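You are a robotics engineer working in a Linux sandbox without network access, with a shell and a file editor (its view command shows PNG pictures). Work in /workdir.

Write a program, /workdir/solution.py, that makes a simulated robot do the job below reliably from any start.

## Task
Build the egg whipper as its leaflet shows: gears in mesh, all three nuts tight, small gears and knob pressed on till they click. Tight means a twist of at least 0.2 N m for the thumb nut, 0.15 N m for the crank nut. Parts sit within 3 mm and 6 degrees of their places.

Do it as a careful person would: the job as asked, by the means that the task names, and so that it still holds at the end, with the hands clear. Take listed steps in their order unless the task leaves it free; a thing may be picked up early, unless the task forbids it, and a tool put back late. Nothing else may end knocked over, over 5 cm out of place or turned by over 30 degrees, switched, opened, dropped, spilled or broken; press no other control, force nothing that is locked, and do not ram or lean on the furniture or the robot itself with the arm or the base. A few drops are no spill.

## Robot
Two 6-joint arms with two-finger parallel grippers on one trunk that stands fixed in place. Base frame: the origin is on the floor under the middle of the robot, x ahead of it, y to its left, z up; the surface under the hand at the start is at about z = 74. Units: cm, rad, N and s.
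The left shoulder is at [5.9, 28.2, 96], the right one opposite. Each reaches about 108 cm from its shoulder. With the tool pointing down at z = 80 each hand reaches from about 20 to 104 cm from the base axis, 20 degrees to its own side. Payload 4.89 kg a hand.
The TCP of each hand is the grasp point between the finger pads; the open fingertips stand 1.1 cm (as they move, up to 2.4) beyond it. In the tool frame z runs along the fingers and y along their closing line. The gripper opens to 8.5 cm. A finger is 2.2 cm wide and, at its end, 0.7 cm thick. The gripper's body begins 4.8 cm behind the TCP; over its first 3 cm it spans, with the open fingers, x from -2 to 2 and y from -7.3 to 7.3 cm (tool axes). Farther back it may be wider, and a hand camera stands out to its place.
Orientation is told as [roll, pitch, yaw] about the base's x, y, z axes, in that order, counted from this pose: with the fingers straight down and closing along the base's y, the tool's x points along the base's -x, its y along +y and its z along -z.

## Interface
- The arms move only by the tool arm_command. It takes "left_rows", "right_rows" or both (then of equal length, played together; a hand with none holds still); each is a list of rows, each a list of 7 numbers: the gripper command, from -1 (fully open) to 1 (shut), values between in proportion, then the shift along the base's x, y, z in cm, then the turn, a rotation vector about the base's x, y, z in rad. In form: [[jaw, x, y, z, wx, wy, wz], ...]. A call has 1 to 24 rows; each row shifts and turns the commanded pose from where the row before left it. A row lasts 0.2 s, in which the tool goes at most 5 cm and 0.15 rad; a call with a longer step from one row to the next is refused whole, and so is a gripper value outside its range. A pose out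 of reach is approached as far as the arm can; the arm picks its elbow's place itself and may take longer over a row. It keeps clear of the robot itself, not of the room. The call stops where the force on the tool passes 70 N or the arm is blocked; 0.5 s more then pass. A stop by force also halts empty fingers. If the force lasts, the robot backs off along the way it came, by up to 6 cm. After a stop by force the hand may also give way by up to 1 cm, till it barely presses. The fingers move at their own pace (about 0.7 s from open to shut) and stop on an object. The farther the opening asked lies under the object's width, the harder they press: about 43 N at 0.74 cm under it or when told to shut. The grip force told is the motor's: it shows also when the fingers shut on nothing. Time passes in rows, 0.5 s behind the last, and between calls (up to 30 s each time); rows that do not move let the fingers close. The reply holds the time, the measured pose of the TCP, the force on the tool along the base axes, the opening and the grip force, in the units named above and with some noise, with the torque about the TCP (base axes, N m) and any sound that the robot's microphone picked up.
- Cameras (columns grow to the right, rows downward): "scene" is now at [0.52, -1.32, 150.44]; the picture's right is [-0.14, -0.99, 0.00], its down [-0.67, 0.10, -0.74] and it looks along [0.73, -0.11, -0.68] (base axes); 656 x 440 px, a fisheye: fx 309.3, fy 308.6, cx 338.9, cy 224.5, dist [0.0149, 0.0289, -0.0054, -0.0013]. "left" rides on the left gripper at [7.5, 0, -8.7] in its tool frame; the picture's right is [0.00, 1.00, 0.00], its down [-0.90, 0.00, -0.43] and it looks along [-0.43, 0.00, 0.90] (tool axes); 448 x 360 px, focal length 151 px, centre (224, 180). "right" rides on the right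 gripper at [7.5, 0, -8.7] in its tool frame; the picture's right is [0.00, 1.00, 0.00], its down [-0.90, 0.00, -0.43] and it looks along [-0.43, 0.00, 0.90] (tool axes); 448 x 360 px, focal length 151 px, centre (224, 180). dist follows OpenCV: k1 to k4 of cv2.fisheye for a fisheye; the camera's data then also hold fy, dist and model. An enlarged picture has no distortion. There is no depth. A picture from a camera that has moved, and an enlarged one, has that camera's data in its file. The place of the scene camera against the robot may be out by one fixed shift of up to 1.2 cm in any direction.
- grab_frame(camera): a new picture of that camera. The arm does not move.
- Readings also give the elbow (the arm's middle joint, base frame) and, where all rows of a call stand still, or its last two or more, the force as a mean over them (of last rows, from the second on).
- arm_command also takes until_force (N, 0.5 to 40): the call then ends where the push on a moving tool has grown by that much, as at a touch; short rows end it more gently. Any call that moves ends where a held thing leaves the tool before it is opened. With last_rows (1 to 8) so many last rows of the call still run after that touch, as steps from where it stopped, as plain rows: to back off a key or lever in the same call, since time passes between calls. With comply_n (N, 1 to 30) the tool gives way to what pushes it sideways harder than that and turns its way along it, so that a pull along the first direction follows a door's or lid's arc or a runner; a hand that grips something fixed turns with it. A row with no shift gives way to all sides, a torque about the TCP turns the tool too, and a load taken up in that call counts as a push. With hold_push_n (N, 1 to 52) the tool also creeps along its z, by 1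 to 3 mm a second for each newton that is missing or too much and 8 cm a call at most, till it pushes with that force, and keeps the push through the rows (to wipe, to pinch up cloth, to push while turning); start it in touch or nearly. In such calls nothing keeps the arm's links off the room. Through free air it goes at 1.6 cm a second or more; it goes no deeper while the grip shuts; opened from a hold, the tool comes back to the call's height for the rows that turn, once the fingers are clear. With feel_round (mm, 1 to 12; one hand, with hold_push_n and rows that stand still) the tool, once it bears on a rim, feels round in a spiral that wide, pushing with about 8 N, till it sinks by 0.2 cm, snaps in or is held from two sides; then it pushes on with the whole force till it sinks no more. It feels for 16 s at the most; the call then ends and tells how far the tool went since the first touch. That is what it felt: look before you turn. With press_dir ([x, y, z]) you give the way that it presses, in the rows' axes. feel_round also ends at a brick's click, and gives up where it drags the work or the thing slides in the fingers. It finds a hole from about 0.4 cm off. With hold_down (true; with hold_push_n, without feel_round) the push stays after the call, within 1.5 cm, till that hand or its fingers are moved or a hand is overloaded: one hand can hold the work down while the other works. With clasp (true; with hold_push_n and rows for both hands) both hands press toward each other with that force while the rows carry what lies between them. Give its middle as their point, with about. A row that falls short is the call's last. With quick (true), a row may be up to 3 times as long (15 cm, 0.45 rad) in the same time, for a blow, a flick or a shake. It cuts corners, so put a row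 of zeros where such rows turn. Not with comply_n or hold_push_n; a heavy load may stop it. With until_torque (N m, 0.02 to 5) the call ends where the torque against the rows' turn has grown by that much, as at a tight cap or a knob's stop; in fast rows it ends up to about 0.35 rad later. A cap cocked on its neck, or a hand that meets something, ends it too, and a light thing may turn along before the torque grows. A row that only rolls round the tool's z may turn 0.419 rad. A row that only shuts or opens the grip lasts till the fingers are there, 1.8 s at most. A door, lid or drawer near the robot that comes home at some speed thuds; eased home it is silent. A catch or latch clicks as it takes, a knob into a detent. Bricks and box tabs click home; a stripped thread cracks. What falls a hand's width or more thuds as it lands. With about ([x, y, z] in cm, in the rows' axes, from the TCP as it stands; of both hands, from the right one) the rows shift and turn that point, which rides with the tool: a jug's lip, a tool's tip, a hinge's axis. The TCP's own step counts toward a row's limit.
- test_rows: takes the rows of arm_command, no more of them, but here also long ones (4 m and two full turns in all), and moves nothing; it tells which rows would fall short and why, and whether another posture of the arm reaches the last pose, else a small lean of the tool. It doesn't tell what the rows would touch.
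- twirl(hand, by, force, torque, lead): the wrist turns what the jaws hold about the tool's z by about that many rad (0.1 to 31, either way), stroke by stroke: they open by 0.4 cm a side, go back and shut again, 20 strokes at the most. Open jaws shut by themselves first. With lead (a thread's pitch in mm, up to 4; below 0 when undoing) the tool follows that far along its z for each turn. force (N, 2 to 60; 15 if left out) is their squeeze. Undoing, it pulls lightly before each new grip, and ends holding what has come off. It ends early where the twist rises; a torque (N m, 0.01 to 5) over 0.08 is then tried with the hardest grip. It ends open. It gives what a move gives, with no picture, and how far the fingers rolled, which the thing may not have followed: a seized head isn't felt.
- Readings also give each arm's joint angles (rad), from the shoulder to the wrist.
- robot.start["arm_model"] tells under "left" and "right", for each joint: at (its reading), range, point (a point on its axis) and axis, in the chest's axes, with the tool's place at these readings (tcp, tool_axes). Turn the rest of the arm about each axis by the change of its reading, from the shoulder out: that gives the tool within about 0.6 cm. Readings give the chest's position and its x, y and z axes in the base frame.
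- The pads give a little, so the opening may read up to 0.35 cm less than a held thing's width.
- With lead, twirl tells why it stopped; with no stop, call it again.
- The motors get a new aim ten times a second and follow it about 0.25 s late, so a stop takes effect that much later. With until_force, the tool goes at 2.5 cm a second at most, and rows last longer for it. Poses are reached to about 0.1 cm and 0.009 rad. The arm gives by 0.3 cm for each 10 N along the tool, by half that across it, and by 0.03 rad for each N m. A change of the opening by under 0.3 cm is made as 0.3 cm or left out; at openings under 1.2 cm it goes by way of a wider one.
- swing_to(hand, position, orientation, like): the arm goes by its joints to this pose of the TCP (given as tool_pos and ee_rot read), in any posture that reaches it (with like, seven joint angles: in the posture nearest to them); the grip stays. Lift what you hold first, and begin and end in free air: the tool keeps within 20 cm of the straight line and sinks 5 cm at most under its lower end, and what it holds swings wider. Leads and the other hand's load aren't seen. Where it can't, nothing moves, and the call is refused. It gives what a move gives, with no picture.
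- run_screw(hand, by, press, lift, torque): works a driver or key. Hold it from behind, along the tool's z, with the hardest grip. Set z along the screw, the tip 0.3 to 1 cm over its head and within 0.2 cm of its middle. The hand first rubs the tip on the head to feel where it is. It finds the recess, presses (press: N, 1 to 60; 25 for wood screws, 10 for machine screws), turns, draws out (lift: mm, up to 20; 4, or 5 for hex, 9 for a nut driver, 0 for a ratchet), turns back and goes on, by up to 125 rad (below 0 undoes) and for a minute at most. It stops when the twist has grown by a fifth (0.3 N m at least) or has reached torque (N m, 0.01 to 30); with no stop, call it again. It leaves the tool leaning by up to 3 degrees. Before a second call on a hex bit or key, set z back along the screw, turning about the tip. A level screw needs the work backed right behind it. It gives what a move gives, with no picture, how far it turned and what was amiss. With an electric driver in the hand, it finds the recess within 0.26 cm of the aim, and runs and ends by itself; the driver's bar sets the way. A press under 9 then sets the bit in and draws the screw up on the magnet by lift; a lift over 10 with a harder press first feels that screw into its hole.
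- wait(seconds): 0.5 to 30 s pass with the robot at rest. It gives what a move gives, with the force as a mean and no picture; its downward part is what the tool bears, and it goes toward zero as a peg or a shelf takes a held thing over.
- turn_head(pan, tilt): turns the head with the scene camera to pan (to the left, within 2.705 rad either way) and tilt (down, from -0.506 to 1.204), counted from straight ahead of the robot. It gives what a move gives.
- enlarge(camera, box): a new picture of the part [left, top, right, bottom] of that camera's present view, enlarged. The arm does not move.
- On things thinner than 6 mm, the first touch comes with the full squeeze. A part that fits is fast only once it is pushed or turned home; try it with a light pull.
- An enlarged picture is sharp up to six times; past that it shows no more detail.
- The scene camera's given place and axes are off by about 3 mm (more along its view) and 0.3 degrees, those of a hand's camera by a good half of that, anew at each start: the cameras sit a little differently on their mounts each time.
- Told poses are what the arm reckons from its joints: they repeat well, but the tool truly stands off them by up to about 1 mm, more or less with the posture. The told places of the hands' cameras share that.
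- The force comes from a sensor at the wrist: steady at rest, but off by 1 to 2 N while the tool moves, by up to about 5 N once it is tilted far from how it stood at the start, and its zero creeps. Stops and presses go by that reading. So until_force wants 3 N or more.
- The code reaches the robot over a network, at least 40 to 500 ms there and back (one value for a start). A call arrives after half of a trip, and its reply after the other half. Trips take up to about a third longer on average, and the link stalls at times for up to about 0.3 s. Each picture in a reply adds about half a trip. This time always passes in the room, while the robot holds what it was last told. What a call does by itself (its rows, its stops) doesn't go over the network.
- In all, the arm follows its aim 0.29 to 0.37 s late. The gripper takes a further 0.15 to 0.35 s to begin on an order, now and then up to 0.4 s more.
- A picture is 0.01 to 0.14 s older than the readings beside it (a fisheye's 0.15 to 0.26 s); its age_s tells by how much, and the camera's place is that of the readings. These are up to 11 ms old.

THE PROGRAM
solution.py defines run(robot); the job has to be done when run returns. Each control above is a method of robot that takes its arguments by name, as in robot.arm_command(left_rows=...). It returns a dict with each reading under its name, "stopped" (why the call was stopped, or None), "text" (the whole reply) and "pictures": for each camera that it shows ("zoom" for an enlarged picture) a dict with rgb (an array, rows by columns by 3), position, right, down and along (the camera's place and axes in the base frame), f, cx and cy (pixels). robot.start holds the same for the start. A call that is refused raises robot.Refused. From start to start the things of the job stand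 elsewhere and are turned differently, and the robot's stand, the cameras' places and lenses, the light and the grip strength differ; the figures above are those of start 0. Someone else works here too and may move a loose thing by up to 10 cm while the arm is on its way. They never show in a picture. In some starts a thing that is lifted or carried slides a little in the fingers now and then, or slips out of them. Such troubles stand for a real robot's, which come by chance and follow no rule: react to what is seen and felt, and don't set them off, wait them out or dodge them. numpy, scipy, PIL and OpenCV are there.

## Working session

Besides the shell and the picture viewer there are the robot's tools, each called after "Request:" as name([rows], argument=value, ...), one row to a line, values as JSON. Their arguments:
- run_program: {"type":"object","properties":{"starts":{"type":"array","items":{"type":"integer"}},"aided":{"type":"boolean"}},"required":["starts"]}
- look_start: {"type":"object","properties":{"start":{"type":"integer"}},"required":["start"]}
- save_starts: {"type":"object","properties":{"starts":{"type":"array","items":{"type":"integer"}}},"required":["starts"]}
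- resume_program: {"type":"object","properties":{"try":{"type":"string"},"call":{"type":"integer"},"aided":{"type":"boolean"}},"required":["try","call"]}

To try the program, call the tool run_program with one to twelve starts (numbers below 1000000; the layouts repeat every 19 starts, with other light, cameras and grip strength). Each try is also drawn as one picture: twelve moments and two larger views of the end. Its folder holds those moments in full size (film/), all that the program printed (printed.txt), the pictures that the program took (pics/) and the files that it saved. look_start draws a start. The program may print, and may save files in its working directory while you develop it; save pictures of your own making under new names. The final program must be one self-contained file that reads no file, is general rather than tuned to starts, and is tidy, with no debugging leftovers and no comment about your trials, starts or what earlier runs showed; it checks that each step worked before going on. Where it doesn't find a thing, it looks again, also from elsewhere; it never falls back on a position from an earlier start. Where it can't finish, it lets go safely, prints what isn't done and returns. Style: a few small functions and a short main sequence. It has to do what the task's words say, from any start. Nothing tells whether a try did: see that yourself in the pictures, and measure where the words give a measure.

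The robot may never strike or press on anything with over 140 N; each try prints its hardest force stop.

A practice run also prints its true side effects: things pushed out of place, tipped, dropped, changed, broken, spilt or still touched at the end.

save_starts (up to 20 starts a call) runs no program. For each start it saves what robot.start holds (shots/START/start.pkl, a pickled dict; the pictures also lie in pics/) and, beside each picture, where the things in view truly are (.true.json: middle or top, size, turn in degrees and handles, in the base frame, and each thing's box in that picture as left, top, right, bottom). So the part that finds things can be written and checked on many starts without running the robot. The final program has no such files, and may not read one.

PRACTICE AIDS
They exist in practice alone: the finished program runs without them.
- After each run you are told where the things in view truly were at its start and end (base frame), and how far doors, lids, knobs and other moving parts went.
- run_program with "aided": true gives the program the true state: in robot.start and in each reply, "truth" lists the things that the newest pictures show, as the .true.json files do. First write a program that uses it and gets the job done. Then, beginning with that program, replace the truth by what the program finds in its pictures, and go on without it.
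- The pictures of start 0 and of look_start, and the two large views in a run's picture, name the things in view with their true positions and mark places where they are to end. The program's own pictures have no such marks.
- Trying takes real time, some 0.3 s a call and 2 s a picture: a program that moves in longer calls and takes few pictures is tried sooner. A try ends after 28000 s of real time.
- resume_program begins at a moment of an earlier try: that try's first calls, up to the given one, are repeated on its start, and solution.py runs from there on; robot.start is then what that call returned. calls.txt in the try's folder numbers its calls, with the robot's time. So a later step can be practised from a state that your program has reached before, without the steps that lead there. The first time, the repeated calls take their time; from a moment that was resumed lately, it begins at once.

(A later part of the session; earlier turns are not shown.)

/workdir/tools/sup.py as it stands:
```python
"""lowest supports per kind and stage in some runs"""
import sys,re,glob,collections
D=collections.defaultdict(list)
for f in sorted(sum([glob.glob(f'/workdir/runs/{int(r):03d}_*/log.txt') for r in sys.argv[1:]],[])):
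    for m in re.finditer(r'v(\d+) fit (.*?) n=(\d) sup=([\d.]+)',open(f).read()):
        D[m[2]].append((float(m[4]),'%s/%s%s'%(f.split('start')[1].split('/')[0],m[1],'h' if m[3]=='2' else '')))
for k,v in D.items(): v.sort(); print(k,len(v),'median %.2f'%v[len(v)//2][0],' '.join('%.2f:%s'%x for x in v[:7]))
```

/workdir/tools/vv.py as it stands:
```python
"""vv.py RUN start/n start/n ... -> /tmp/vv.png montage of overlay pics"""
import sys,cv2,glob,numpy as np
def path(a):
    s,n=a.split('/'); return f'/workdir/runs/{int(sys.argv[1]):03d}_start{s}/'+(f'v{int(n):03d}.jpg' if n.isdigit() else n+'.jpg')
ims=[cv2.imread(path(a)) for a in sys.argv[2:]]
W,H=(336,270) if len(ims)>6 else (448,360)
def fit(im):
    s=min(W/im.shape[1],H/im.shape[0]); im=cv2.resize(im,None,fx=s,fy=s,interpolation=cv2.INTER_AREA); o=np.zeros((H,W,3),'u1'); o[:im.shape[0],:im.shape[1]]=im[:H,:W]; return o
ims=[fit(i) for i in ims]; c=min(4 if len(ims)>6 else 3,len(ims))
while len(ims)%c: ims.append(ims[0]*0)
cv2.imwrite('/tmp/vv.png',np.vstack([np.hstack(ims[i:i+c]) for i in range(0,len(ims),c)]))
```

```bash
cd /workdir && for s in 2 3 5 6; do echo "=========== $s"; grep -n "step 14" -A400 runs/020_start$s/log.txt | cut -c1-200 | head -64; done
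```

```text
=========== 2
275:-- step 14 knob call 367
276-  v136 fit knob n=1 sup=0.57 at [85.125  2.1   73.995] d=[-0.183 -0.044 -0.005] tilt=[-0. -0.] dyaw=0.000
277-  v137 fit knob n=1 sup=0.62 at [85.122  2.105 74.002] d=[-0.162 -0.222  0.002] tilt=[-0. -0.] dyaw=-0.000
278-  pick left knob [85.122  2.105 74.002] tilt 0
279-  v138 fit knob n=2 sup=0.47 at [85.085  2.008 73.996] d=[-0.037 -0.097 -0.006] tilt=[-0. -0.] dyaw=0.000
280-  v139 fit knob n=1 sup=0.50 at [85.102  1.986 74.027] d=[-0.003  0.013 -0.005] tilt=[-0.001 -0.   ] dyaw=0.000
281-  v140 fit knob n=1 sup=0.70 at [85.04   2.059 74.318] d=[ 0.023  0.104 -0.295] tilt=[-0.207 -0.099] dyaw=0.002
282-  #380 r1523 arm_c {} z=80.43 F=[-0.3  0.7  0. ] M=[-0.09 -0.03 -0.01] open=0.00 stopped in row 5 (left hand): the held thing left the tool; the commanded pose is now the measured one 
283-!! Trouble: the left arm stopped: stopped in row 5 (left hand): the held thing left the tool; the commanded pose is now the measured one.
284-  #381 r1524 wait {'seconds': 0.5} z=112.00 F=[ 0.3 -0.5  0.4] M=[0.05 0.05 0.02] open=3.64  
285-  #382 r1525 wait {'seconds': 0.5} z=112.00 F=[ 0.2 -0.4  0.3] M=[0.04 0.03 0.01] open=3.64  
286:-- step 14 knob call 384
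287-  v141 fit knob n=1 sup=0.28 at [83.079  3.037 75.142] d=[-0.258  0.856 -0.008] tilt=[0.981 0.184] dyaw=0.282
288-  v142 fit knob n=1 sup=0.12 at [86.993  1.316 75.154] d=[ 0.277 -0.537  0.004] tilt=[-0.998  0.011] dyaw=0.086
289-  v143 fit knob n=1 sup=0.85 at [85.142  3.17  75.152] d=[-0.005  0.049  0.002] tilt=[0.855 0.516] dyaw=-0.027
290-  v144 fit knob n=1 sup=0.63 at [87.563  4.7   75.153] d=[-0.441 -0.253  0.003] tilt=[-0.86  -0.508] dyaw=-0.037
291-  v145 overview
292-  pick left knob [85.142  3.17  75.152] tilt 0
293-  v146 fit knob n=2 sup=0.85 at [85.163  3.148 75.145] d=[ 0.021 -0.022 -0.007] tilt=[0.851 0.522] dyaw=0.007
294-  v147 fit knob n=1 sup=0.92 at [85.174  3.111 75.112] d=[0.006 0.019 0.007] tilt=[0.85  0.523] dyaw=0.001
295-  held open=2.52
296-  v148 fit knob n=1 sup=0.93 at [85.227  3.131 78.034] d=[-0.002 -0.    -0.002] tilt=[0.85  0.524] dyaw=0.000
297-  v149 fit knob n=1 sup=0.89 at [75.578 34.14  77.105] d=[-0.002  0.    -0.001] tilt=[-0.592  0.804] dyaw=0.000
298-  #408 r1558 arm_c {'until_force': 5.0} z=76.71 F=[-0.3  0.3  0.2] M=[-0.03 -0.06  0.02] open=2.52 stopped in row 11 (left hand): FORCE 
299-  set down at [75.466 34.114 75.071] axis [-0.591  0.805  0.054]
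300-  v150 fit knob n=1 sup=0.87 at [75.667 34.18  75.094] d=[0.201 0.066 0.023] tilt=[-0.59   0.806] dyaw=-0.002
301-  v151 fit knob n=1 sup=0.62 at [73.833 36.458 75.063] d=[ 0.378 -0.391 -0.007] tilt=[ 0.603 -0.796] dyaw=0.014
302-  v152 overview
303-  pick left knob [75.667 34.18  75.094] tilt 49
304-  v153 fit knob n=2 sup=0.85 at [75.665 34.182 75.129] d=[-0.002  0.002  0.035] tilt=[-0.593  0.804] dyaw=0.003
305-  v154 fit knob n=1 sup=0.85 at [75.714 34.209 75.156] d=[ 0.015  0.021 -0.006] tilt=[-0.593  0.803] dyaw=-0.001
306-  held open=2.52
307-  v155 fit knob n=1 sup=0.92 at [75.712 34.19  78.128] d=[ 0.001 -0.002 -0.002] tilt=[-0.593  0.803] dyaw=0.000
308-  v156 fit knob n=1 sup=0.92 at [45.008 21.482 76.072] d=[0.003 0.001 0.002] tilt=[-0.001  0.004] dyaw=0.000
309-  #432 r1593 arm_c {'until_force': 5.0} z=77.31 F=[2.2 0.8 3.6] M=[-0.35  0.03  0.2 ] open=2.52 stopped in row 10 (left hand): FORCE 
310-  set down at [44.997 21.519 73.98 ] axis [ 0.    -0.003  1.   ]
311-  v157 fit knob n=1 sup=1.00 at [44.98  21.551 74.028] d=[-0.017  0.031  0.049] tilt=[ 0.    -0.003] dyaw=-0.000
312-  pick left knob [44.98  21.551 74.028] tilt 0
313-  v158 fit knob n=2 sup=0.84 at [44.98  21.551 74.041] d=[ 0.    -0.     0.012] tilt=[-0.    -0.003] dyaw=-0.000
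314-  v159 fit knob n=1 sup=0.86 at [44.977 21.563 74.048] d=[ 0.003  0.007 -0.012] tilt=[-0.001 -0.002] dyaw=-0.000
315-  held open=2.56
316-  v160 fit bridge n=1 sup=0.90 at [59.075 -5.636 86.434] d=[0.007 0.078 0.001] tilt=[0. 0.] dyaw=-0.001
317-  v161 fit crank n=1 sup=1.00 at [62.432 -9.36  90.776] d=[-0.105 -0.039 -0.001] tilt=[0. 0.] dyaw=0.007
318-  v162 fit knob n=1 sup=0.76 at [ 72.181 -12.345  96.182] d=[-0.002 -0.001 -0.003] tilt=[-0.001 -0.007] dyaw=0.000
319-  v163 fit knob n=1 sup=0.72 at [ 72.251 -12.388  95.841] d=[-0.087  0.001  0.337] tilt=[-0.161  0.098] dyaw=-0.000
320-  v164 fit knob n=1 sup=0.79 at [67.708 -7.648 94.197] d=[ 0. -0.  0.] tilt=[-0.007  0.005] dyaw=0.000
321-  v165 fit knob n=1 sup=0.78 at [67.78  -7.686 93.845] d=[-0.08   0.002  0.353] tilt=[-0.171  0.092] dyaw=0.001
322-  v166 fit knob n=1 sup=0.83 at [67.715 -7.796 94.233] d=[-0.002  0.    -0.001] tilt=[ 0.001 -0.003] dyaw=0.000
323-  v167 fit knob n=1 sup=0.81 at [67.719 -7.696 94.216] d=[-0.002  0.001 -0.001] tilt=[ 0.    -0.003] dyaw=0.000
324-  lined [-0.003 -0.015] [ 3.476 -0.045 -2.898]
325-  #455 r1626 arm_c {'until_force': 6.0} z=95.61 F=[0.6 0.3 2.1] M=[-0.05 -0.02  0.01] open=2.56 stopped in row 10 (left hand): FORCE 
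326-  left [0.008 0.015 0.151] True
327-  #456 r1636 arm_c {'until_force': 30} z=94.93 F=[ 4.2  4.1 21.7] M=[-0.08 -0.09 -0.03] open=2.56  [('heard', 'snap')]
328-  v168 fit knob n=1 sup=0.79 at [67.738 -7.744 91.838] d=[-0.054  0.035  0.062] tilt=[-0.005  0.002] dyaw=0.000
329-== s14 done: call 459 t=1292.5 real=1643
330--- step 15 funnel call 459
331-  v169 fit funnel n=1 sup=1.00 at [ 97.712 -31.105  73.959] d=[-0.01   0.027 -0.041] tilt=[0. 0.] dyaw=0.000
332-  pick right funnel [ 97.712 -31.105  73.959] tilt 11
333-  v170 fit funnel n=2 sup=1.00 at [ 97.711 -31.094  73.97 ] d=[-0.001  0.012  0.011] tilt=[0.001 0.   ] dyaw=0.000
334-  v171 fit funnel n=1 sup=0.92 at [ 97.755 -31.091  73.953] d=[-0.003 -0.016  0.014] tilt=[0.001 0.001] dyaw=0.001
335-  held open=5.40
336-  v172 fit bridge n=1 sup=0.90 at [59.051 -5.731 86.437] d=[-0.023 -0.095  0.003] tilt=[0. 0.] dyaw=-0.001
337-  v173 fit bridge n=1 sup=0.94 at [59.129 -5.74  86.437] d=[ 0.077 -0.009 -0.   ] tilt=[0. 0.] dyaw=0.000
338-  v174 fit funnel n=1 sup=0.95 at [64.431 -9.071 95.154] d=[ 0.002 -0.001  0.003] tilt=[ 0.001 -0.002] dyaw=-0.000
=========== 3
285:-- step 14 knob call 371
286-  v142 fit knob n=1 sup=0.84 at [84.29  38.797 75.163] d=[ 0.203 -0.048  0.013] tilt=[0.153 0.986] dyaw=-0.010
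287-  v143 fit knob n=1 sup=0.63 at [84.884 41.593 75.147] d=[ 0.311 -0.611 -0.003] tilt=[-0.248 -0.967] dyaw=-0.107
288-  v144 overview
289-  pick left knob [84.29  38.797 75.163] tilt 49
290-  v145 fit knob n=2 sup=0.82 at [84.333 38.836 75.147] d=[ 0.043  0.039 -0.016] tilt=[0.148 0.987] dyaw=0.005
291-  v146 fit knob n=1 sup=0.82 at [84.344 38.802 75.167] d=[ 0.016 -0.036  0.018] tilt=[0.151 0.987] dyaw=-0.001
292-  held open=2.56
293-  v147 fit knob n=1 sup=0.73 at [84.334 38.813 78.118] d=[ 0.001  0.001 -0.   ] tilt=[0.15  0.987] dyaw=0.000
294-  v148 fit knob n=1 sup=0.67 at [84.209 37.945 77.87 ] d=[0.393 0.001 0.822] tilt=[0.138 0.945] dyaw=0.007
295-  v149 fit knob n=1 sup=0.79 at [58.521 26.97  75.968] d=[ 0.004 -0.     0.004] tilt=[-0.005 -0.006] dyaw=0.000
296-  v150 fit knob n=1 sup=0.77 at [58.55  26.994 76.   ] d=[-0.045  0.006  0.002] tilt=[-0.021 -0.025] dyaw=-0.005
297-  #394 r1477 arm_c {'until_force': 5.0} z=78.85 F=[ 0.8 -0.2  0.8] M=[0.07 0.01 0.01] open=2.56 stopped in row 4 (left hand): FORCE 
298-  set down at [58.49  26.991 75.361] axis [0.004 0.003 1.   ]
299-  v151 fit knob n=1 sup=0.40 at [58.629 27.249 75.365] d=[0.138 0.257 0.003] tilt=[0.004 0.003] dyaw=0.000
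300-  v152 fit knob n=1 sup=0.87 at [59.087 26.537 75.178] d=[ 0.045 -0.006  0.028] tilt=[-0.315  0.947] dyaw=0.005
301-  v153 fit knob n=1 sup=0.53 at [58.123 29.267 75.151] d=[ 0.137 -0.501  0.001] tilt=[ 0.319 -0.946] dyaw=0.009
302-  v154 overview
303-  pick left knob [59.087 26.537 75.178] tilt 49
304-  v155 fit knob n=2 sup=0.79 at [59.064 26.59  75.167] d=[-0.023  0.053 -0.011] tilt=[-0.323  0.944] dyaw=0.008
305-  v156 fit knob n=1 sup=0.73 at [59.069 26.595 75.18 ] d=[-0.006  0.031 -0.008] tilt=[-0.319  0.946] dyaw=-0.004
306-  v157 fit knob n=1 sup=0.74 at [59.066 26.607 75.143] d=[-0.042  0.03   0.007] tilt=[-0.318  0.946] dyaw=-0.005
307-  held open=2.56
308-  v158 fit knob n=1 sup=0.76 at [59.061 26.598 78.142] d=[ 0.003 -0.001  0.002] tilt=[-0.319  0.946] dyaw=0.000
309-  v159 fit knob n=1 sup=0.57 at [58.924 27.001 78.273] d=[-0.18  -0.004 -0.404] tilt=[-0.277  0.928] dyaw=-0.037
310-  v160 fit knob n=1 sup=0.71 at [77.973 37.444 76.018] d=[0.003 0.002 0.004] tilt=[-0.001 -0.002] dyaw=0.000
311-  v161 fit knob n=1 sup=0.53 at [77.96  37.487 74.974] d=[0.621 0.044 0.846] tilt=[-0.068 -0.141] dyaw=-0.006
312-  #420 r1510 arm_c {'until_force': 5.0} z=77.37 F=[-0.4  0.4  1.4] M=[-0.01 -0.04 -0.06] open=2.56 stopped in row 11 (left hand): FORCE 
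313-  set down at [77.988 37.556 73.998] axis [-0.    -0.002  1.   ]
314-  v162 fit knob n=1 sup=1.00 at [78.005 37.552 74.033] d=[ 0.017 -0.004  0.035] tilt=[-0.    -0.002] dyaw=-0.000
315-  pick left knob [78.005 37.552 74.033] tilt 0
316-  v163 fit knob n=2 sup=0.84 at [77.997 37.572 74.053] d=[-0.008  0.02   0.021] tilt=[-0.    -0.002] dyaw=-0.000
317-  v164 fit knob n=1 sup=0.87 at [77.963 37.561 74.08 ] d=[-0.006  0.021 -0.01 ] tilt=[ 0.001 -0.003] dyaw=0.000
318-  held open=2.48
319-  v165 fit bridge n=1 sup=0.96 at [59.21   4.941 86.437] d=[ 0.028 -0.012  0.   ] tilt=[0. 0.] dyaw=0.001
320-  v166 fit crank n=1 sup=0.97 at [62.896  8.092 90.777] d=[-0.066 -0.077  0.001] tilt=[ 0. -0.] dyaw=-0.019
321-  v167 fit knob n=1 sup=0.90 at [67.562 18.46  96.27 ] d=[-0.002  0.001 -0.002] tilt=[-0.005  0.   ] dyaw=-0.000
322-  v168 fit knob n=1 sup=0.58 at [61.281 13.406 94.222] d=[ 0. -0.  0.] tilt=[ 0.003 -0.008] dyaw=-0.000
323-  v169 fit knob n=1 sup=0.69 at [61.296 13.554 94.642] d=[-0.091  0.118 -0.42 ] tilt=[-0.224 -0.177] dyaw=0.010
324-  v170 fit knob n=1 sup=0.64 at [61.305 13.349 94.301] d=[ 0.001 -0.     0.001] tilt=[-0.003  0.01 ] dyaw=0.000
325-  v171 fit knob n=1 sup=0.73 at [61.239 13.238 94.94 ] d=[ 0.295 -0.083 -0.575] tilt=[0.018 0.03 ] dyaw=-0.004
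326-  v172 fit knob n=1 sup=0.70 at [61.281 13.424 94.174] d=[-0.     0.001  0.   ] tilt=[-0.001  0.003] dyaw=0.000
327-  v173 fit knob n=1 sup=0.76 at [61.653 13.604 93.494] d=[-0.574 -0.027  0.551] tilt=[-0.013  0.006] dyaw=-0.006
328-  v174 fit knob n=1 sup=0.72 at [61.198 13.413 94.188] d=[ 0.001 -0.     0.001] tilt=[-0.004  0.006] dyaw=0.000
329-  v175 fit knob n=1 sup=0.58 at [60.76  13.293 93.457] d=[0.224 0.143 0.818] tilt=[-0.044 -0.025] dyaw=0.004
330-  lined [-0.065  0.017] [-5.729 -4.448 -3.499]
331-  #445 r1534 arm_c {'until_force': 6.0} z=96.82 F=[ 0.7 -0.1  0.3] M=[ 0.05  0.11 -0.03] open=2.48 stopped in row 5 (left hand): FORCE 
332-  #446 r1579 arm_c {'hold_push_n': 8, 'feel_round': 3, 'press_dir': [0, 0, -1]} z=96.55 F=[0.4 2.3 5.2] M=[ 0.08  0.17 -0.02] open=2.48  [('the left tool went since the first touch', [-0.17, 0.05,
333-  #447 r1632 arm_c {'hold_push_n': 8, 'feel_round': 3, 'press_dir': [0, 0, -1]} z=96.43 F=[0.6 0.2 5.3] M=[ 0.03  0.2  -0.03] open=2.48  [('the left tool went since the first touch', [-0.11, 0.04,
334-  left [-0.276  0.163  2.247] False
335-  v176 fit bridge n=1 sup=0.94 at [59.191  5.012 86.436] d=[-0.02   0.071 -0.001] tilt=[0. 0.] dyaw=-0.001
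336-  v177 fit crank n=1 sup=0.95 at [62.901  8.133 90.778] d=[ 0.021 -0.024  0.002] tilt=[ 0. -0.] dyaw=-0.002
337-  v178 fit knob n=1 sup=0.74 at [64.985 15.638 95.989] d=[-0.001 -0.001 -0.001] tilt=[0.001 0.001] dyaw=-0.000
338-  v179 fit knob n=1 sup=0.73 at [65.053 15.695 95.954] d=[-0.095  0.01   0.008] tilt=[-0.027 -0.018] dyaw=0.000
339-  v180 fit knob n=1 sup=0.70 at [60.976 13.305 94.253] d=[0.    0.001 0.   ] tilt=[0.002 0.001] dyaw=0.000
340-  v181 fit knob n=1 sup=0.70 at [61.079 13.404 94.311] d=[-0.12   0.021 -0.095] tilt=[-0.054 -0.047] dyaw=0.005
341-  lined [ 0.015 -0.028] [-1.311  2.164 -2.843]
342-  #456 r1644 arm_c {'until_force': 6.0} z=96.79 F=[1.2 0.5 0.3] M=[-0.02  0.2  -0.02] open=2.48 stopped in row 5 (left hand): FORCE 
343-  #457 r1691 arm_c {'hold_push_n': 8, 'feel_round': 3, 'press_dir': [0, 0, -1]} z=96.50 F=[0.1 4.9 8.3] M=[ 0.02  0.3  -0.03] open=2.48  [('the left tool went since the first touch', [-0.15, -0.07
344-  #458 r1732 arm_c {'hold_push_n': 8, 'feel_round': 3, 'press_dir': [0, 0, -1]} z=96.46 F=[-1.   5.1 10.2] M=[ 0.08  0.22 -0.03] open=2.48  [('the left tool went since the first touch', [0.12, -0.
345-  left [-0.07  -0.275  2.032] False
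346-  v182 fit bridge n=1 sup=0.95 at [59.184  4.996 86.435] d=[-0.007 -0.016 -0.001] tilt=[ 0. -0.] dyaw=-0.000
347-  v183 fit crank n=1 sup=0.95 at [62.889  8.113 90.78 ] d=[-0.005 -0.003  0.002] tilt=[ 0.    -0.001] dyaw=-0.001
348-  v184 fit knob n=1 sup=0.70 at [64.506 15.743 95.806] d=[-0.001 -0.001 -0.001] tilt=[-0.002  0.004] dyaw=-0.000
=========== 5
301:-- step 14 knob call 400
302-  v150 fit knob n=1 sup=0.84 at [63.717 30.548 75.159] d=[ 0.028 -0.007  0.009] tilt=[-0.569 -0.82 ] dyaw=-0.012
303-  v151 fit knob n=1 sup=0.67 at [61.965 28.224 75.159] d=[0.179 0.479 0.009] tilt=[0.572 0.818] dyaw=-0.016
304-  v152 overview
305-  pick left knob [63.717 30.548 75.159] tilt 39
306-  v153 fit knob n=2 sup=0.84 at [63.712 30.55  75.175] d=[-0.005  0.002  0.016] tilt=[-0.565 -0.823] dyaw=0.006
307-  v154 fit knob n=1 sup=0.76 at [63.703 30.503 75.169] d=[-0.001 -0.016 -0.012] tilt=[-0.566 -0.822] dyaw=-0.001
308-  v155 fit knob n=1 sup=0.87 at [63.701 30.51  75.122] d=[ 0.024 -0.011  0.028] tilt=[-0.563 -0.822] dyaw=0.001
309-  held open=2.56
310-  v156 fit knob n=1 sup=0.87 at [63.695 30.508 78.104] d=[-0.001  0.    -0.   ] tilt=[-0.564 -0.822] dyaw=-0.000
311-  v157 fit knob n=1 sup=0.86 at [49.08  33.213 76.034] d=[ 0.001  0.    -0.   ] tilt=[ 0.001 -0.007] dyaw=0.000
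312-  #424 r1457 arm_c {'until_force': 5.0} z=77.13 F=[ 0.  -1.4 -0.3] M=[-0.02  0.16 -0.14] open=2.56 stopped in row 10 (left hand): FORCE 
313-  set down at [49.02  32.995 74.024] axis [0.001 0.002 1.   ]
314-  v158 fit knob n=1 sup=1.00 at [49.037 32.966 74.048] d=[ 0.018 -0.029  0.024] tilt=[0.001 0.002] dyaw=-0.000
315-  pick left knob [49.037 32.966 74.048] tilt 0
316-  v159 fit knob n=2 sup=0.85 at [49.034 32.969 74.028] d=[-0.003  0.003 -0.02 ] tilt=[0.001 0.002] dyaw=0.000
317-  v160 fit knob n=1 sup=0.87 at [48.952 32.967 74.057] d=[-0.02   0.027 -0.027] tilt=[0.004 0.006] dyaw=0.000
318-  held open=2.48
319-  v161 fit bridge n=1 sup=0.94 at [46.132 -9.895 86.408] d=[-0.047 -0.008  0.001] tilt=[0. 0.] dyaw=-0.002
320-  v162 fit crank n=1 sup=0.94 at [42.95  -6.332 90.755] d=[-0.044  0.012  0.001] tilt=[-0. -0.] dyaw=-0.000
321-  v163 fit knob n=1 sup=0.89 at [44.404 -4.102 96.237] d=[-0.003 -0.002 -0.001] tilt=[-0.002 -0.001] dyaw=-0.000
322-  v164 fit knob n=1 sup=0.89 at [37.661 -8.215 94.209] d=[-0.003  0.    -0.002] tilt=[0.001 0.005] dyaw=-0.000
323-  v165 fit knob n=1 sup=0.87 at [37.698 -7.951 94.207] d=[-0.001  0.001 -0.001] tilt=[ 0.002 -0.011] dyaw=0.000
324-  v166 fit knob n=1 sup=0.87 at [37.688 -8.103 94.244] d=[-0.001  0.001 -0.   ] tilt=[ 0.002 -0.001] dyaw=-0.000
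325-  lined [ 0.002 -0.013] [1.176 2.46  1.5  ]
326-  #447 r1478 arm_c {'until_force': 6.0} z=96.59 F=[ 0.6  0.4 -0.4] M=[-0.06  0.1  -0.01] open=2.48 stopped in row 7 (left hand): FORCE 
327-  #448 r1529 arm_c {'hold_push_n': 8, 'feel_round': 3, 'press_dir': [0, 0, -1]} z=95.35 F=[-2.  -1.   5.9] M=[-0.01  0.1  -0.01] open=2.48  [('the left tool went since the first touch', [-0.39, -0
328-  left [-0.483 -0.378 -0.04 ] True
329-  #449 r1535 arm_c {'until_force': 30} z=94.38 F=[-5.5 -0.1 25.1] M=[-0.02  0.07  0.04] open=2.48  [('heard', 'snap')]
330-  v167 fit knob n=1 sup=0.86 at [37.765 -8.26  91.774] d=[0.03  0.184 0.019] tilt=[-0.005 -0.012] dyaw=0.000
331-== s14 done: call 452 t=1123.4 real=1540
332--- step 15 funnel call 452
333-  v168 fit funnel n=1 sup=1.00 at [ 77.394 -43.124  76.8  ] d=[-0.001  0.012  0.   ] tilt=[ 0. -0.] dyaw=0.000
334-  pick right funnel [ 77.394 -43.124  76.8  ] tilt 0
335-  v169 fit funnel n=2 sup=1.00 at [ 77.387 -43.111  76.763] d=[-0.007  0.014 -0.037] tilt=[0. 0.] dyaw=-0.000
336-  v170 fit funnel n=1 sup=0.93 at [ 77.42  -43.084  76.788] d=[ 0.004  0.007 -0.004] tilt=[-0.002 -0.002] dyaw=0.000
337-  held open=5.32
338-  v171 fit bridge n=1 sup=0.97 at [45.998 -9.831 86.411] d=[-0.134  0.064  0.003] tilt=[-0.  0.] dyaw=0.007
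339-  v172 fit bridge n=1 sup=0.91 at [45.996 -9.819 86.412] d=[-0.001  0.013  0.001] tilt=[-0.  0.] dyaw=-0.000
340-  v173 fit funnel n=1 sup=0.51 at [56.933 -9.41  90.214] d=[-0.005  0.002 -0.004] tilt=[ 0.001 -0.003] dyaw=0.000
341-  v174 fit funnel n=1 sup=0.94 at [56.889 -9.414 90.523] d=[ 0.035 -0.015 -0.314] tilt=[ 0.002 -0.002] dyaw=0.000
342-  v175 fit funnel n=1 sup=0.92 at [49.571 -7.008 88.175] d=[0.001 0.    0.002] tilt=[ 0.001 -0.001] dyaw=0.000
343-  lined [-0.049 -0.04 ] [1.122 0.808 4.118]
344-  #470 r1569 arm_c {'until_force': 6.0} z=89.54 F=[-1.5  1.1  1.1] M=[-0.14 -0.2   0.02] open=5.28 stopped in row 20 (right hand): FORCE 
345-  left [-0.037 -0.025 -0.167] True
346-  v176 fit funnel n=1 sup=0.98 at [49.635 -7.013 82.814] d=[-0.029 -0.037 -0.098] tilt=[ 0.003 -0.001] dyaw=0.000
347-   TRUE funnel W [ 3.551  2.886 12.092] yaw -29.0 tilt 0 [82.8, 89.4]
348-== s15 done: call 473 t=1155.7 real=1573
349--- step 16 strainer call 473
350-  v177 fit strainer n=1 sup=1.00 at [ 87.527 -52.064  73.998] d=[ 0.018  0.009 -0.002] tilt=[0. 0.] dyaw=0.000
351-  pick right strainer [ 87.527 -52.064  73.998] tilt 0
352-  v178 fit strainer n=2 sup=1.00 at [ 87.533 -52.062  74.025] d=[0.006 0.001 0.027] tilt=[ 0. -0.] dyaw=-0.000
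353-  v179 fit strainer n=1 sup=0.96 at [ 87.545 -52.069  74.036] d=[ 0.005 -0.007 -0.038] tilt=[-0.001  0.004] dyaw=0.000
354-  held open=5.40
355-  v180 fit bridge n=1 sup=0.98 at [46.041 -9.856 86.416] d=[ 0.045 -0.037  0.004] tilt=[-0. -0.] dyaw=-0.001
356-  v181 fit funnel n=1 sup=1.00 at [49.657 -7.027 82.888] d=[-0.025  0.025 -0.028] tilt=[-0. -0.] dyaw=0.000
357-  v182 fit strainer n=1 sup=0.98 at [56.89  -9.242 92.539] d=[-0.001 -0.004 -0.003] tilt=[-0.002 -0.001] dyaw=0.000
358-  v183 fit strainer n=1 sup=0.98 at [49.702 -7.017 90.603] d=[ 0.002  0.001 -0.001] tilt=[-0.002 -0.001] dyaw=0.000
359-  lined [0.045 0.009] [ 0.563 -2.4   -0.697]
360-  #490 r1595 arm_c {'until_force': 6.0} z=91.52 F=[-1.4  0.2  1.5] M=[-0.04 -0.19  0.03] open=5.40 stopped in row 9 (right hand): FORCE 
361-  left [ 0.057  0.021 -0.174] True
362-  v184 fit strainer n=1 sup=1.00 at [49.652 -7.023 88.543] d=[-0.006  0.004 -0.145] tilt=[ 0.008 -0.   ] dyaw=0.000
363-   TRUE yolk strainer W [ 3.498  2.926 15.388] yaw 121.0 tilt 0 [88.5, 90.3]
364-== s16 done: call 493 t=1179.7 real=1599
=========== 6
293:-- step 14 knob call 397
294-  v151 fit knob n=1 sup=0.59 at [93.403 24.838 74.   ] d=[-0.012 -0.008 -0.   ] tilt=[-0. -0.] dyaw=0.000
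295-  pick left knob [93.403 24.838 74.   ] tilt 0
296-  v152 fit knob n=2 sup=0.27 at [93.46  24.733 74.002] d=[ 0.057 -0.105  0.002] tilt=[ 0. -0.] dyaw=-0.000
297-!! Trouble: the knob has moved.
298-  #403 r1470 wait {'seconds': 0.5} z=112.00 F=[ 0.6  0.4 -0.2] M=[-0.08  0.06  0.01] open=0.00  
299-  #404 r1471 wait {'seconds': 0.5} z=112.00 F=[ 0.4  0.5 -0.6] M=[-0.1   0.05  0.01] open=0.00  
300:-- step 14 knob call 404
301-  v153 fit knob n=1 sup=0.71 at [93.36  24.834 73.994] d=[ 0.011 -0.048 -0.006] tilt=[ 0. -0.] dyaw=0.000
302-  pick left knob [93.36  24.834 73.994] tilt 0
303-  v154 fit knob n=2 sup=0.10 at [93.383 24.82  73.998] d=[ 0.023 -0.013  0.003] tilt=[ 0. -0.] dyaw=-0.000
304-!! Trouble: the knob has moved.
305-  #410 r1475 wait {'seconds': 0.5} z=111.98 F=[ 0.2  0.3 -0.1] M=[-0.07  0.01  0.02] open=0.00  
306-  #411 r1476 wait {'seconds': 0.5} z=111.98 F=[ 0.3  0.1 -0.4] M=[-0.05  0.03  0.02] open=0.00  
307:-- step 14 knob call 411
308-  v155 fit knob n=1 sup=0.86 at [93.35  24.434 75.184] d=[ 0.    -0.008  0.034] tilt=[0.864 0.499] dyaw=0.012
309-  v156 fit knob n=1 sup=0.58 at [95.89  25.854 75.148] d=[-0.418 -0.253 -0.002] tilt=[-0.881 -0.47 ] dyaw=-0.022
310-  v157 overview
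311-  pick left knob [93.35  24.434 75.184] tilt 0
312-  v158 fit knob n=2 sup=0.86 at [93.352 24.433 75.188] d=[ 0.002 -0.001  0.004] tilt=[0.865 0.498] dyaw=-0.002
313-  v159 fit knob n=1 sup=0.88 at [93.351 24.412 75.288] d=[-0.006 -0.014  0.01 ] tilt=[0.866 0.496] dyaw=-0.003
314-  held open=2.57
315-  v160 fit knob n=1 sup=0.91 at [93.345 24.41  78.257] d=[-0.002 -0.001  0.001] tilt=[0.867 0.496] dyaw=0.000
316-  v161 fit knob n=1 sup=0.94 at [53.859 35.474 77.167] d=[-0.002 -0.001  0.002] tilt=[-0.774  0.63 ] dyaw=0.000
317-  #434 r1505 arm_c {'until_force': 5.0} z=76.84 F=[0.5 0.  0.8] M=[0.01 0.04 0.03] open=2.57 stopped in row 10 (left hand): FORCE 
318-  set down at [53.822 35.461 75.274] axis [-0.773  0.632  0.054]
319-  v162 fit knob n=1 sup=0.84 at [53.554 35.232 75.253] d=[-0.268 -0.229 -0.021] tilt=[-0.789  0.612] dyaw=0.025
320-  v163 fit knob n=1 sup=0.56 at [51.146 37.022 75.28 ] d=[-0.046 -0.586  0.006] tilt=[ 0.811 -0.583] dyaw=0.062
321-  v164 overview
322-  pick left knob [53.554 35.232 75.253] tilt 0
323-  v165 fit knob n=2 sup=0.89 at [53.524 35.264 75.252] d=[-0.03   0.032 -0.001] tilt=[-0.788  0.613] dyaw=-0.002
324-  v166 fit knob n=1 sup=0.94 at [53.509 35.273 75.299] d=[0.006 0.037 0.017] tilt=[-0.79   0.611] dyaw=0.004
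325-  held open=2.50
326-  v167 fit knob n=1 sup=0.84 at [53.49  35.286 78.337] d=[-0.     0.001  0.001] tilt=[-0.79   0.611] dyaw=0.000
327-  v168 fit knob n=1 sup=0.88 at [47.366  2.963 77.18 ] d=[-0.001  0.001  0.001] tilt=[-0.813  0.58 ] dyaw=0.000
328-  #458 r1530 arm_c {'until_force': 5.0} z=76.80 F=[ 0.  -0.1  1.3] M=[-0.03  0.    0.03] open=2.50 stopped in row 10 (left hand): FORCE 
329-  set down at [47.344  3.096 75.288] axis [-0.808  0.587  0.058]
330-  v169 fit knob n=1 sup=0.82 at [47.394  3.048 75.242] d=[ 0.05  -0.048 -0.046] tilt=[-0.806  0.589] dyaw=-0.003
331-  v170 fit knob n=1 sup=0.50 at [45.05   4.863 75.286] d=[ 0.452 -0.229 -0.002] tilt=[ 0.798 -0.6  ] dyaw=-0.017
332-  v171 overview
333-  pick left knob [47.394  3.048 75.242] tilt 49
334-  v172 fit knob n=2 sup=0.53 at [47.391  3.045 75.23 ] d=[-0.002 -0.003 -0.012] tilt=[-0.805  0.59 ] dyaw=-0.001
335-  v173 fit knob n=1 sup=0.92 at [47.349  3.007 75.129] d=[ 0.05  -0.026  0.082] tilt=[-0.806  0.591] dyaw=-0.001
336-  held open=2.54
337-  v174 fit knob n=1 sup=0.92 at [47.341  3.026 78.155] d=[0.008 0.003 0.002] tilt=[-0.806  0.591] dyaw=-0.001
338-  v175 fit knob n=1 sup=0.92 at [ 44.174 -13.12   76.002] d=[0.003 0.002 0.   ] tilt=[0.001 0.007] dyaw=0.000
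339-  #482 r1560 arm_c {'until_force': 5.0} z=77.27 F=[ 1.1 -1.1  0.8] M=[ 0.07  0.08 -0.01] open=2.50 stopped in row 11 (left hand): FORCE 
340-  set down at [ 43.948 -12.974  73.993] axis [ 0.    -0.004  1.   ]
341-  v176 fit knob n=1 sup=1.00 at [ 43.952 -12.704  74.03 ] d=[0.004 0.269 0.037] tilt=[ 0.    -0.004] dyaw=-0.000
342-  pick right knob [ 43.952 -12.704  74.03 ] tilt 0
343-  v177 fit knob n=2 sup=0.83 at [ 43.953 -12.707  74.063] d=[ 0.001 -0.003  0.034] tilt=[ 0.    -0.004] dyaw=-0.000
344-  v178 fit knob n=1 sup=0.80 at [ 43.929 -12.647  74.07 ] d=[-0.01   0.049 -0.02 ] tilt=[ 0.004 -0.01 ] dyaw=-0.000
345-  v179 fit knob n=1 sup=0.80 at [ 43.932 -12.642  74.074] d=[-0.013  0.054 -0.024] tilt=[ 0.002 -0.012] dyaw=-0.000
346-  held open=2.57
347-  v180 fit bridge n=1 sup=0.95 at [68.685 -5.298 86.422] d=[0.044 0.182 0.001] tilt=[0. 0.] dyaw=0.005
348-  v181 fit crank n=1 sup=1.00 at [72.561 -2.215 90.758] d=[ 0.065 -0.055 -0.002] tilt=[-0. -0.] dyaw=0.006
349-  v182 fit knob n=1 sup=0.78 at [79.165  2.245 96.184] d=[-0.002  0.    -0.002] tilt=[0.003 0.002] dyaw=-0.000
350-  v183 fit knob n=1 sup=0.69 at [79.283  2.229 95.224] d=[-0.119  0.003  0.958] tilt=[-0.175  0.027] dyaw=-0.001
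351-  v184 fit knob n=1 sup=0.80 at [71.339  3.19  94.27 ] d=[-0.     0.001 -0.   ] tilt=[-0.002  0.003] dyaw=0.000
352-  v185 fit knob n=1 sup=0.72 at [71.441  3.182 93.823] d=[-0.099  0.002  0.447] tilt=[-0.187  0.016] dyaw=-0.001
353-  v186 fit knob n=1 sup=0.78 at [71.353  3.198 94.271] d=[-0.001  0.    -0.001] tilt=[-0.003  0.002] dyaw=0.000
354-  v187 fit knob n=1 sup=0.66 at [71.461  3.2   93.838] d=[-0.105  0.01   0.433] tilt=[-0.204  0.009] dyaw=0.002
355-  lined [0.048 0.007] [-2.556 -2.502  0.933]
356-  #504 r1589 arm_c {'until_force': 6.0} z=95.68 F=[0.1 0.8 1.2] M=[-0.08  0.01  0.01] open=2.57 stopped in row 11 (right hand): FORCE 
```

View /workdir/runs/020_start2/film.png

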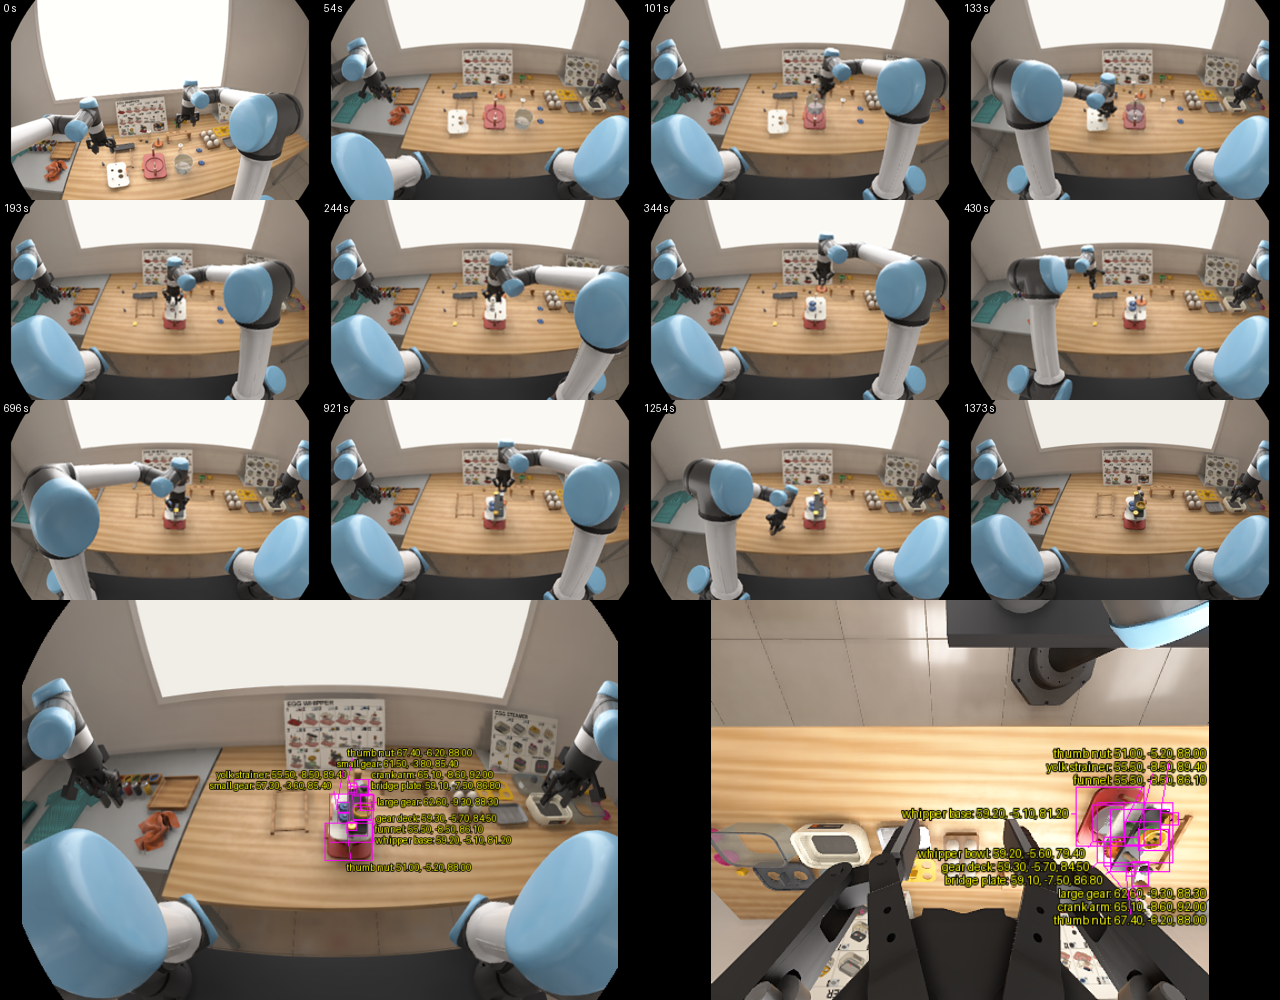

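```bash
cd /workdir && for s in 3 5 6; do echo "=========== $s"; grep -n -B9 -A12 "!! Trouble: the \(left\|right\) arm stopped\|sleeve has moved" runs/020_start$s/log.txt | cut -c1-190 | head -30; done; python3 tools/sup.py 20; python3 tools/vv.py 20 2/137 2/138 6/153 3/147 3/148 3/168 3/171 3/173 5/162 5/166 3/166 6/172
```

```text
=========== 3
154-  #211 r355 arm_c {'until_force': 6.0} z=87.43 F=[0.4 0.  0.9] M=[0.   0.04 0.  ] open=1.81 stopped in row 22 (left hand): FORCE 
155-  left [0.021 0.008 0.05 ] True
156-  v085 fit sleeve n=1 sup=0.97 at [59.803 13.053 83.798] d=[-0.007 -0.039  0.085] tilt=[-0.003  0.002] dyaw=-0.000
157-   TRUE spacer sleeve W [-8.205 -0.014 11.087] yaw 82.0 tilt 0 [83.7, 86.4]
158-== s07 done: call 214 t=315.9 real=360
159--- step 8 sleeve call 214
160-  v086 fit sleeve n=1 sup=1.00 at [54.708 52.235 74.002] d=[0.004 0.004 0.002] tilt=[-0.  0.] dyaw=-0.000
161-  pick left sleeve [54.708 52.235 74.002] tilt 0
162-  v087 fit sleeve n=2 sup=0.00 at [54.707 52.234 74.001] d=[-0. -0. -0.] tilt=[-0.  0.] dyaw=0.000
163:!! Trouble: the sleeve has moved.
164-  #220 r366 wait {'seconds': 0.5} z=112.01 F=[-0.4  0.2 -0.8] M=[-0.03 -0.05 -0.01] open=2.60  
165-  #221 r367 wait {'seconds': 0.5} z=112.01 F=[-0.5  0.1 -0.9] M=[-0.01 -0.07 -0.01] open=2.60  
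166--- step 8 sleeve call 221
167-  v088 fit sleeve n=1 sup=1.00 at [54.141 46.35  73.996] d=[-0.028 -0.025 -0.004] tilt=[-0. -0.] dyaw=0.000
168-  pick left sleeve [54.141 46.35  73.996] tilt 0
169-  v089 fit sleeve n=2 sup=0.97 at [54.16  46.377 74.025] d=[0.019 0.027 0.029] tilt=[ 0. -0.] dyaw=-0.000
170-  v090 fit sleeve n=1 sup=1.00 at [54.176 46.446 74.028] d=[-0.001  0.055  0.003] tilt=[0.001 0.003] dyaw=-0.000
171-  held open=1.76
172-  v091 fit deck n=1 sup=0.96 at [59.214  4.851 83.234] d=[-0.021 -0.055  0.004] tilt=[-0.     0.001] dyaw=-0.009
173-  v092 fit base n=1 sup=0.93 at [59.186  4.882 74.033] d=[-0.047  0.046 -0.002] tilt=[0.001 0.002] dyaw=-0.000
174-  v093 fit sleeve n=1 sup=1.00 at [65.86  -5.591 91.402] d=[-0.002  0.001 -0.   ] tilt=[0.004 0.005] dyaw=-0.000
175-  v094 fit sleeve n=1 sup=1.00 at [58.602 -3.249 89.437] d=[-0.001  0.002  0.001] tilt=[-0.002 -0.001] dyaw=-0.000
=========== 5
268-   TRUE crank arm W [-6.174  2.537 17.484] yaw -167.0 tilt 12 [89.6, 93.5]
269-== s12 done: call 353 t=789.9 real=972
270--- step 13 crank nut call 353
271-  v138 fit crank nut n=1 sup=0.98 at [89.067 24.168 73.99 ] d=[-0.015  0.004 -0.01 ] tilt=[-0.  0.] dyaw=0.000
272-  pick left crank nut [89.067 24.168 73.99 ] tilt 0
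273-  v139 fit crank nut n=2 sup=1.00 at [89.067 24.157 74.024] d=[ 0.    -0.011  0.035] tilt=[-0.  0.] dyaw=0.000
274-  v140 fit crank nut n=1 sup=0.90 at [89.073 24.141 74.075] d=[-0.015  0.027 -0.02 ] tilt=[0.    0.004] dyaw=-0.000
275-  held open=2.48
276-  #365 r989 arm_c {} z=89.37 F=[ 1.1  0.4 -0.7] M=[-0.05  0.18 -0.01] open=0.00 stopped in row 5 (left hand): the held thing left the tool; the commanded pose is now the measured one [('
277:!! Trouble: the left arm stopped: stopped in row 5 (left hand): the held thing left the tool; the commanded pose is now the measured one.
278-  #366 r991 wait {'seconds': 0.5} z=111.96 F=[-1.2  0.2  0.2] M=[-0.04 -0.16  0.  ] open=3.00  
279-  #367 r991 wait {'seconds': 0.5} z=111.95 F=[-1.1  0.4  0.3] M=[-0.06 -0.15  0.  ] open=3.00  
280--- step 13 crank nut call 369
281-  v141 fit crank nut n=1 sup=0.15 at [78.743 17.963 74.001] d=[-0.003 -0.045  0.001] tilt=[-0. -0.] dyaw=-0.000
282-  v142 fit crank nut n=1 sup=1.00 at [84.093 22.41  73.999] d=[ 0.007  0.004 -0.001] tilt=[-0.  0.] dyaw=0.000
283-  pick left crank nut [84.093 22.41  73.999] tilt 0
284-  v143 fit crank nut n=2 sup=1.00 at [84.103 22.405 74.048] d=[ 0.01  -0.005  0.049] tilt=[-0.  0.] dyaw=-0.000
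285-  v144 fit crank nut n=1 sup=0.92 at [84.08  22.445 74.078] d=[-0.02   0.006 -0.03 ] tilt=[ 0.001 -0.003] dyaw=-0.000
286-  held open=2.48
287-  v145 fit bridge n=1 sup=0.96 at [46.179 -9.887 86.407] d=[ 0.176 -0.07   0.003] tilt=[-0.  0.] dyaw=0.001
288-  v146 fit large gear n=1 sup=0.92 at [42.845 -6.326 83.714] d=[-0.053  0.012  0.001] tilt=[0. 0.] dyaw=-0.000
289-  v147 fit crank nut n=1 sup=0.94 at [50.195 -6.479 95.898] d=[-0.002  0.001 -0.001] tilt=[-0.001 -0.001] dyaw=-0.000
=========== 6
375-  v197 fit funnel n=1 sup=0.99 at [71.257 -9.087 82.791] d=[-0.049 -0.014 -0.134] tilt=[0.002 0.003] dyaw=0.000
376-   TRUE funnel W [ 3.506  2.965 12.081] yaw -99.0 tilt 0 [82.8, 89.4]
377-== s15 done: call 530 t=1225.7 real=1640
378--- step 16 strainer call 530
379-  v198 fit strainer n=1 sup=1.00 at [104.895 -46.196  74.005] d=[-0.032 -0.005  0.005] tilt=[ 0.001 -0.   ] dyaw=-0.000
380-  pick right strainer [104.895 -46.196  74.005] tilt 20
381-  v199 fit strainer n=2 sup=1.00 at [104.897 -46.201  74.008] d=[ 0.002 -0.005  0.003] tilt=[0.001 0.   ] dyaw=0.000
382-  v200 fit strainer n=1 sup=0.88 at [104.903 -46.239  74.064] d=[-0.009 -0.042  0.002] tilt=[ 0.01  -0.004] dyaw=-0.003
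383-  #540 r1651 arm_c {} z=80.28 F=[ 0.5  0.6 -0.3] M=[-0.11  0.04 -0.04] open=4.29 stopped in row 5 (right hand): the held thing left the tool; the commanded pose is now the measured one 
384:!! Trouble: the right arm stopped: stopped in row 5 (right hand): the held thing left the tool; the commanded pose is now the measured one.
385-  #541 r1651 wait {'seconds': 0.5} z=80.28 F=[0.6 0.2 0.3] M=[-0.07  0.07 -0.03] open=0.00  
386-  #542 r1652 wait {'seconds': 0.5} z=80.27 F=[0.6 0.4 0. ] M=[-0.1   0.05 -0.03] open=0.00  
387--- step 16 strainer call 544
388-  v201 fit strainer n=1 sup=1.00 at [104.901 -46.232  74.026] d=[ 0.003 -0.045  0.026] tilt=[0. 0.] dyaw=-0.000
389-  pick right strainer [104.901 -46.232  74.026] tilt 20
390-  v202 fit strainer n=2 sup=0.98 at [104.899 -46.222  74.039] d=[-0.002  0.01   0.013] tilt=[ 0.001 -0.   ] dyaw=0.000
391-  v203 fit strainer n=1 sup=0.86 at [104.894 -46.214  74.065] d=[-0.002  0.015  0.002] tilt=[0.006 0.003] dyaw=0.002
392-  held open=5.30
393-  v204 fit bridge n=1 sup=0.97 at [68.694 -5.277 86.428] d=[ 0.003 -0.01   0.003] tilt=[0. 0.] dyaw=0.002
394-  v205 fit funnel n=1 sup=1.00 at [71.301 -9.077 82.907] d=[ 0.033  0.014 -0.021] tilt=[ 0. -0.] dyaw=0.000
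395-  v206 fit strainer n=1 sup=0.92 at [79.37  -7.606 92.521] d=[-0.     0.002  0.004] tilt=[-0.003  0.002] dyaw=-0.000
396-  v207 fit strainer n=1 sup=0.94 at [71.322 -9.084 90.576] d=[-0.003 -0.     0.004] tilt=[0.002 0.001] dyaw=-0.000
base 44 median 0.93 0.41:2/002 0.41:2/003 0.41:5/003 0.46:6/002 0.54:3/002 0.55:5/002 0.55:6/003
bowl 37 median 0.81 0.38:3/009 0.40:5/009 0.44:6/009 0.49:2/010 0.57:2/005h 0.59:3/005h 0.65:5/005h
deck 74 median 0.97 0.33:3/025 0.56:3/023 0.81:2/022 0.88:2/020 0.89:3/059 0.89:6/065 0.90:2/021
beater 63 median 0.95 0.60:6/038 0.78:5/039 0.79:5/038 0.82:3/036 0.83:3/044 0.85:6/041 0.86:2/025
small gear 73 median 0.84 0.49:6/061 0.52:6/059 0.62:6/056 0.70:6/055h 0.75:6/058 0.77:5/056 0.77:6/057
large gear 45 median 0.79 0.72:5/067 0.72:5/068 0.74:5/069 0.74:5/071 0.74:5/072 0.75:2/066 0.75:2/067
sleeve 56 median 1.00 0.00:3/087h 0.39:5/079 0.88:3/095 0.89:2/079 0.93:3/079h 0.95:5/091 0.95:6/091
bridge 72 median 0.88 0.58:2/098 0.68:2/095 0.74:2/096 0.76:3/105 0.76:3/106 0.76:3/111 0.76:5/097
thumb nut 60 median 1.00 0.85:2/116 0.92:3/119h 0.92:5/109 0.94:5/110 0.96:3/114 0.96:5/116 0.97:2/104
crank 33 median 0.94 0.83:6/140 0.87:5/129h 0.90:3/131 0.90:3/133 0.90:5/128 0.91:5/130 0.91:6/134h
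crank nut 29 median 0.96 0.15:5/141 0.73:3/135h 0.88:6/144 0.89:5/149 0.90:2/130 0.90:2/134 0.90:5/140
knob 125 median 0.78 0.10:6/154h 0.12:2/142 0.25:3/196h 0.27:6/152h 0.28:2/141 0.32:3/194h 0.32:3/198h
funnel 25 median 0.95 0.51:5/173 0.91:6/194 0.92:2/171 0.92:2/175 0.92:5/175 0.93:2/176 0.93:5/170
strainer 21 median 0.98 0.86:6/203 0.88:6/200 0.92:6/206 0.94:2/184 0.94:6/207 0.95:2/181 0.95:2/185
```

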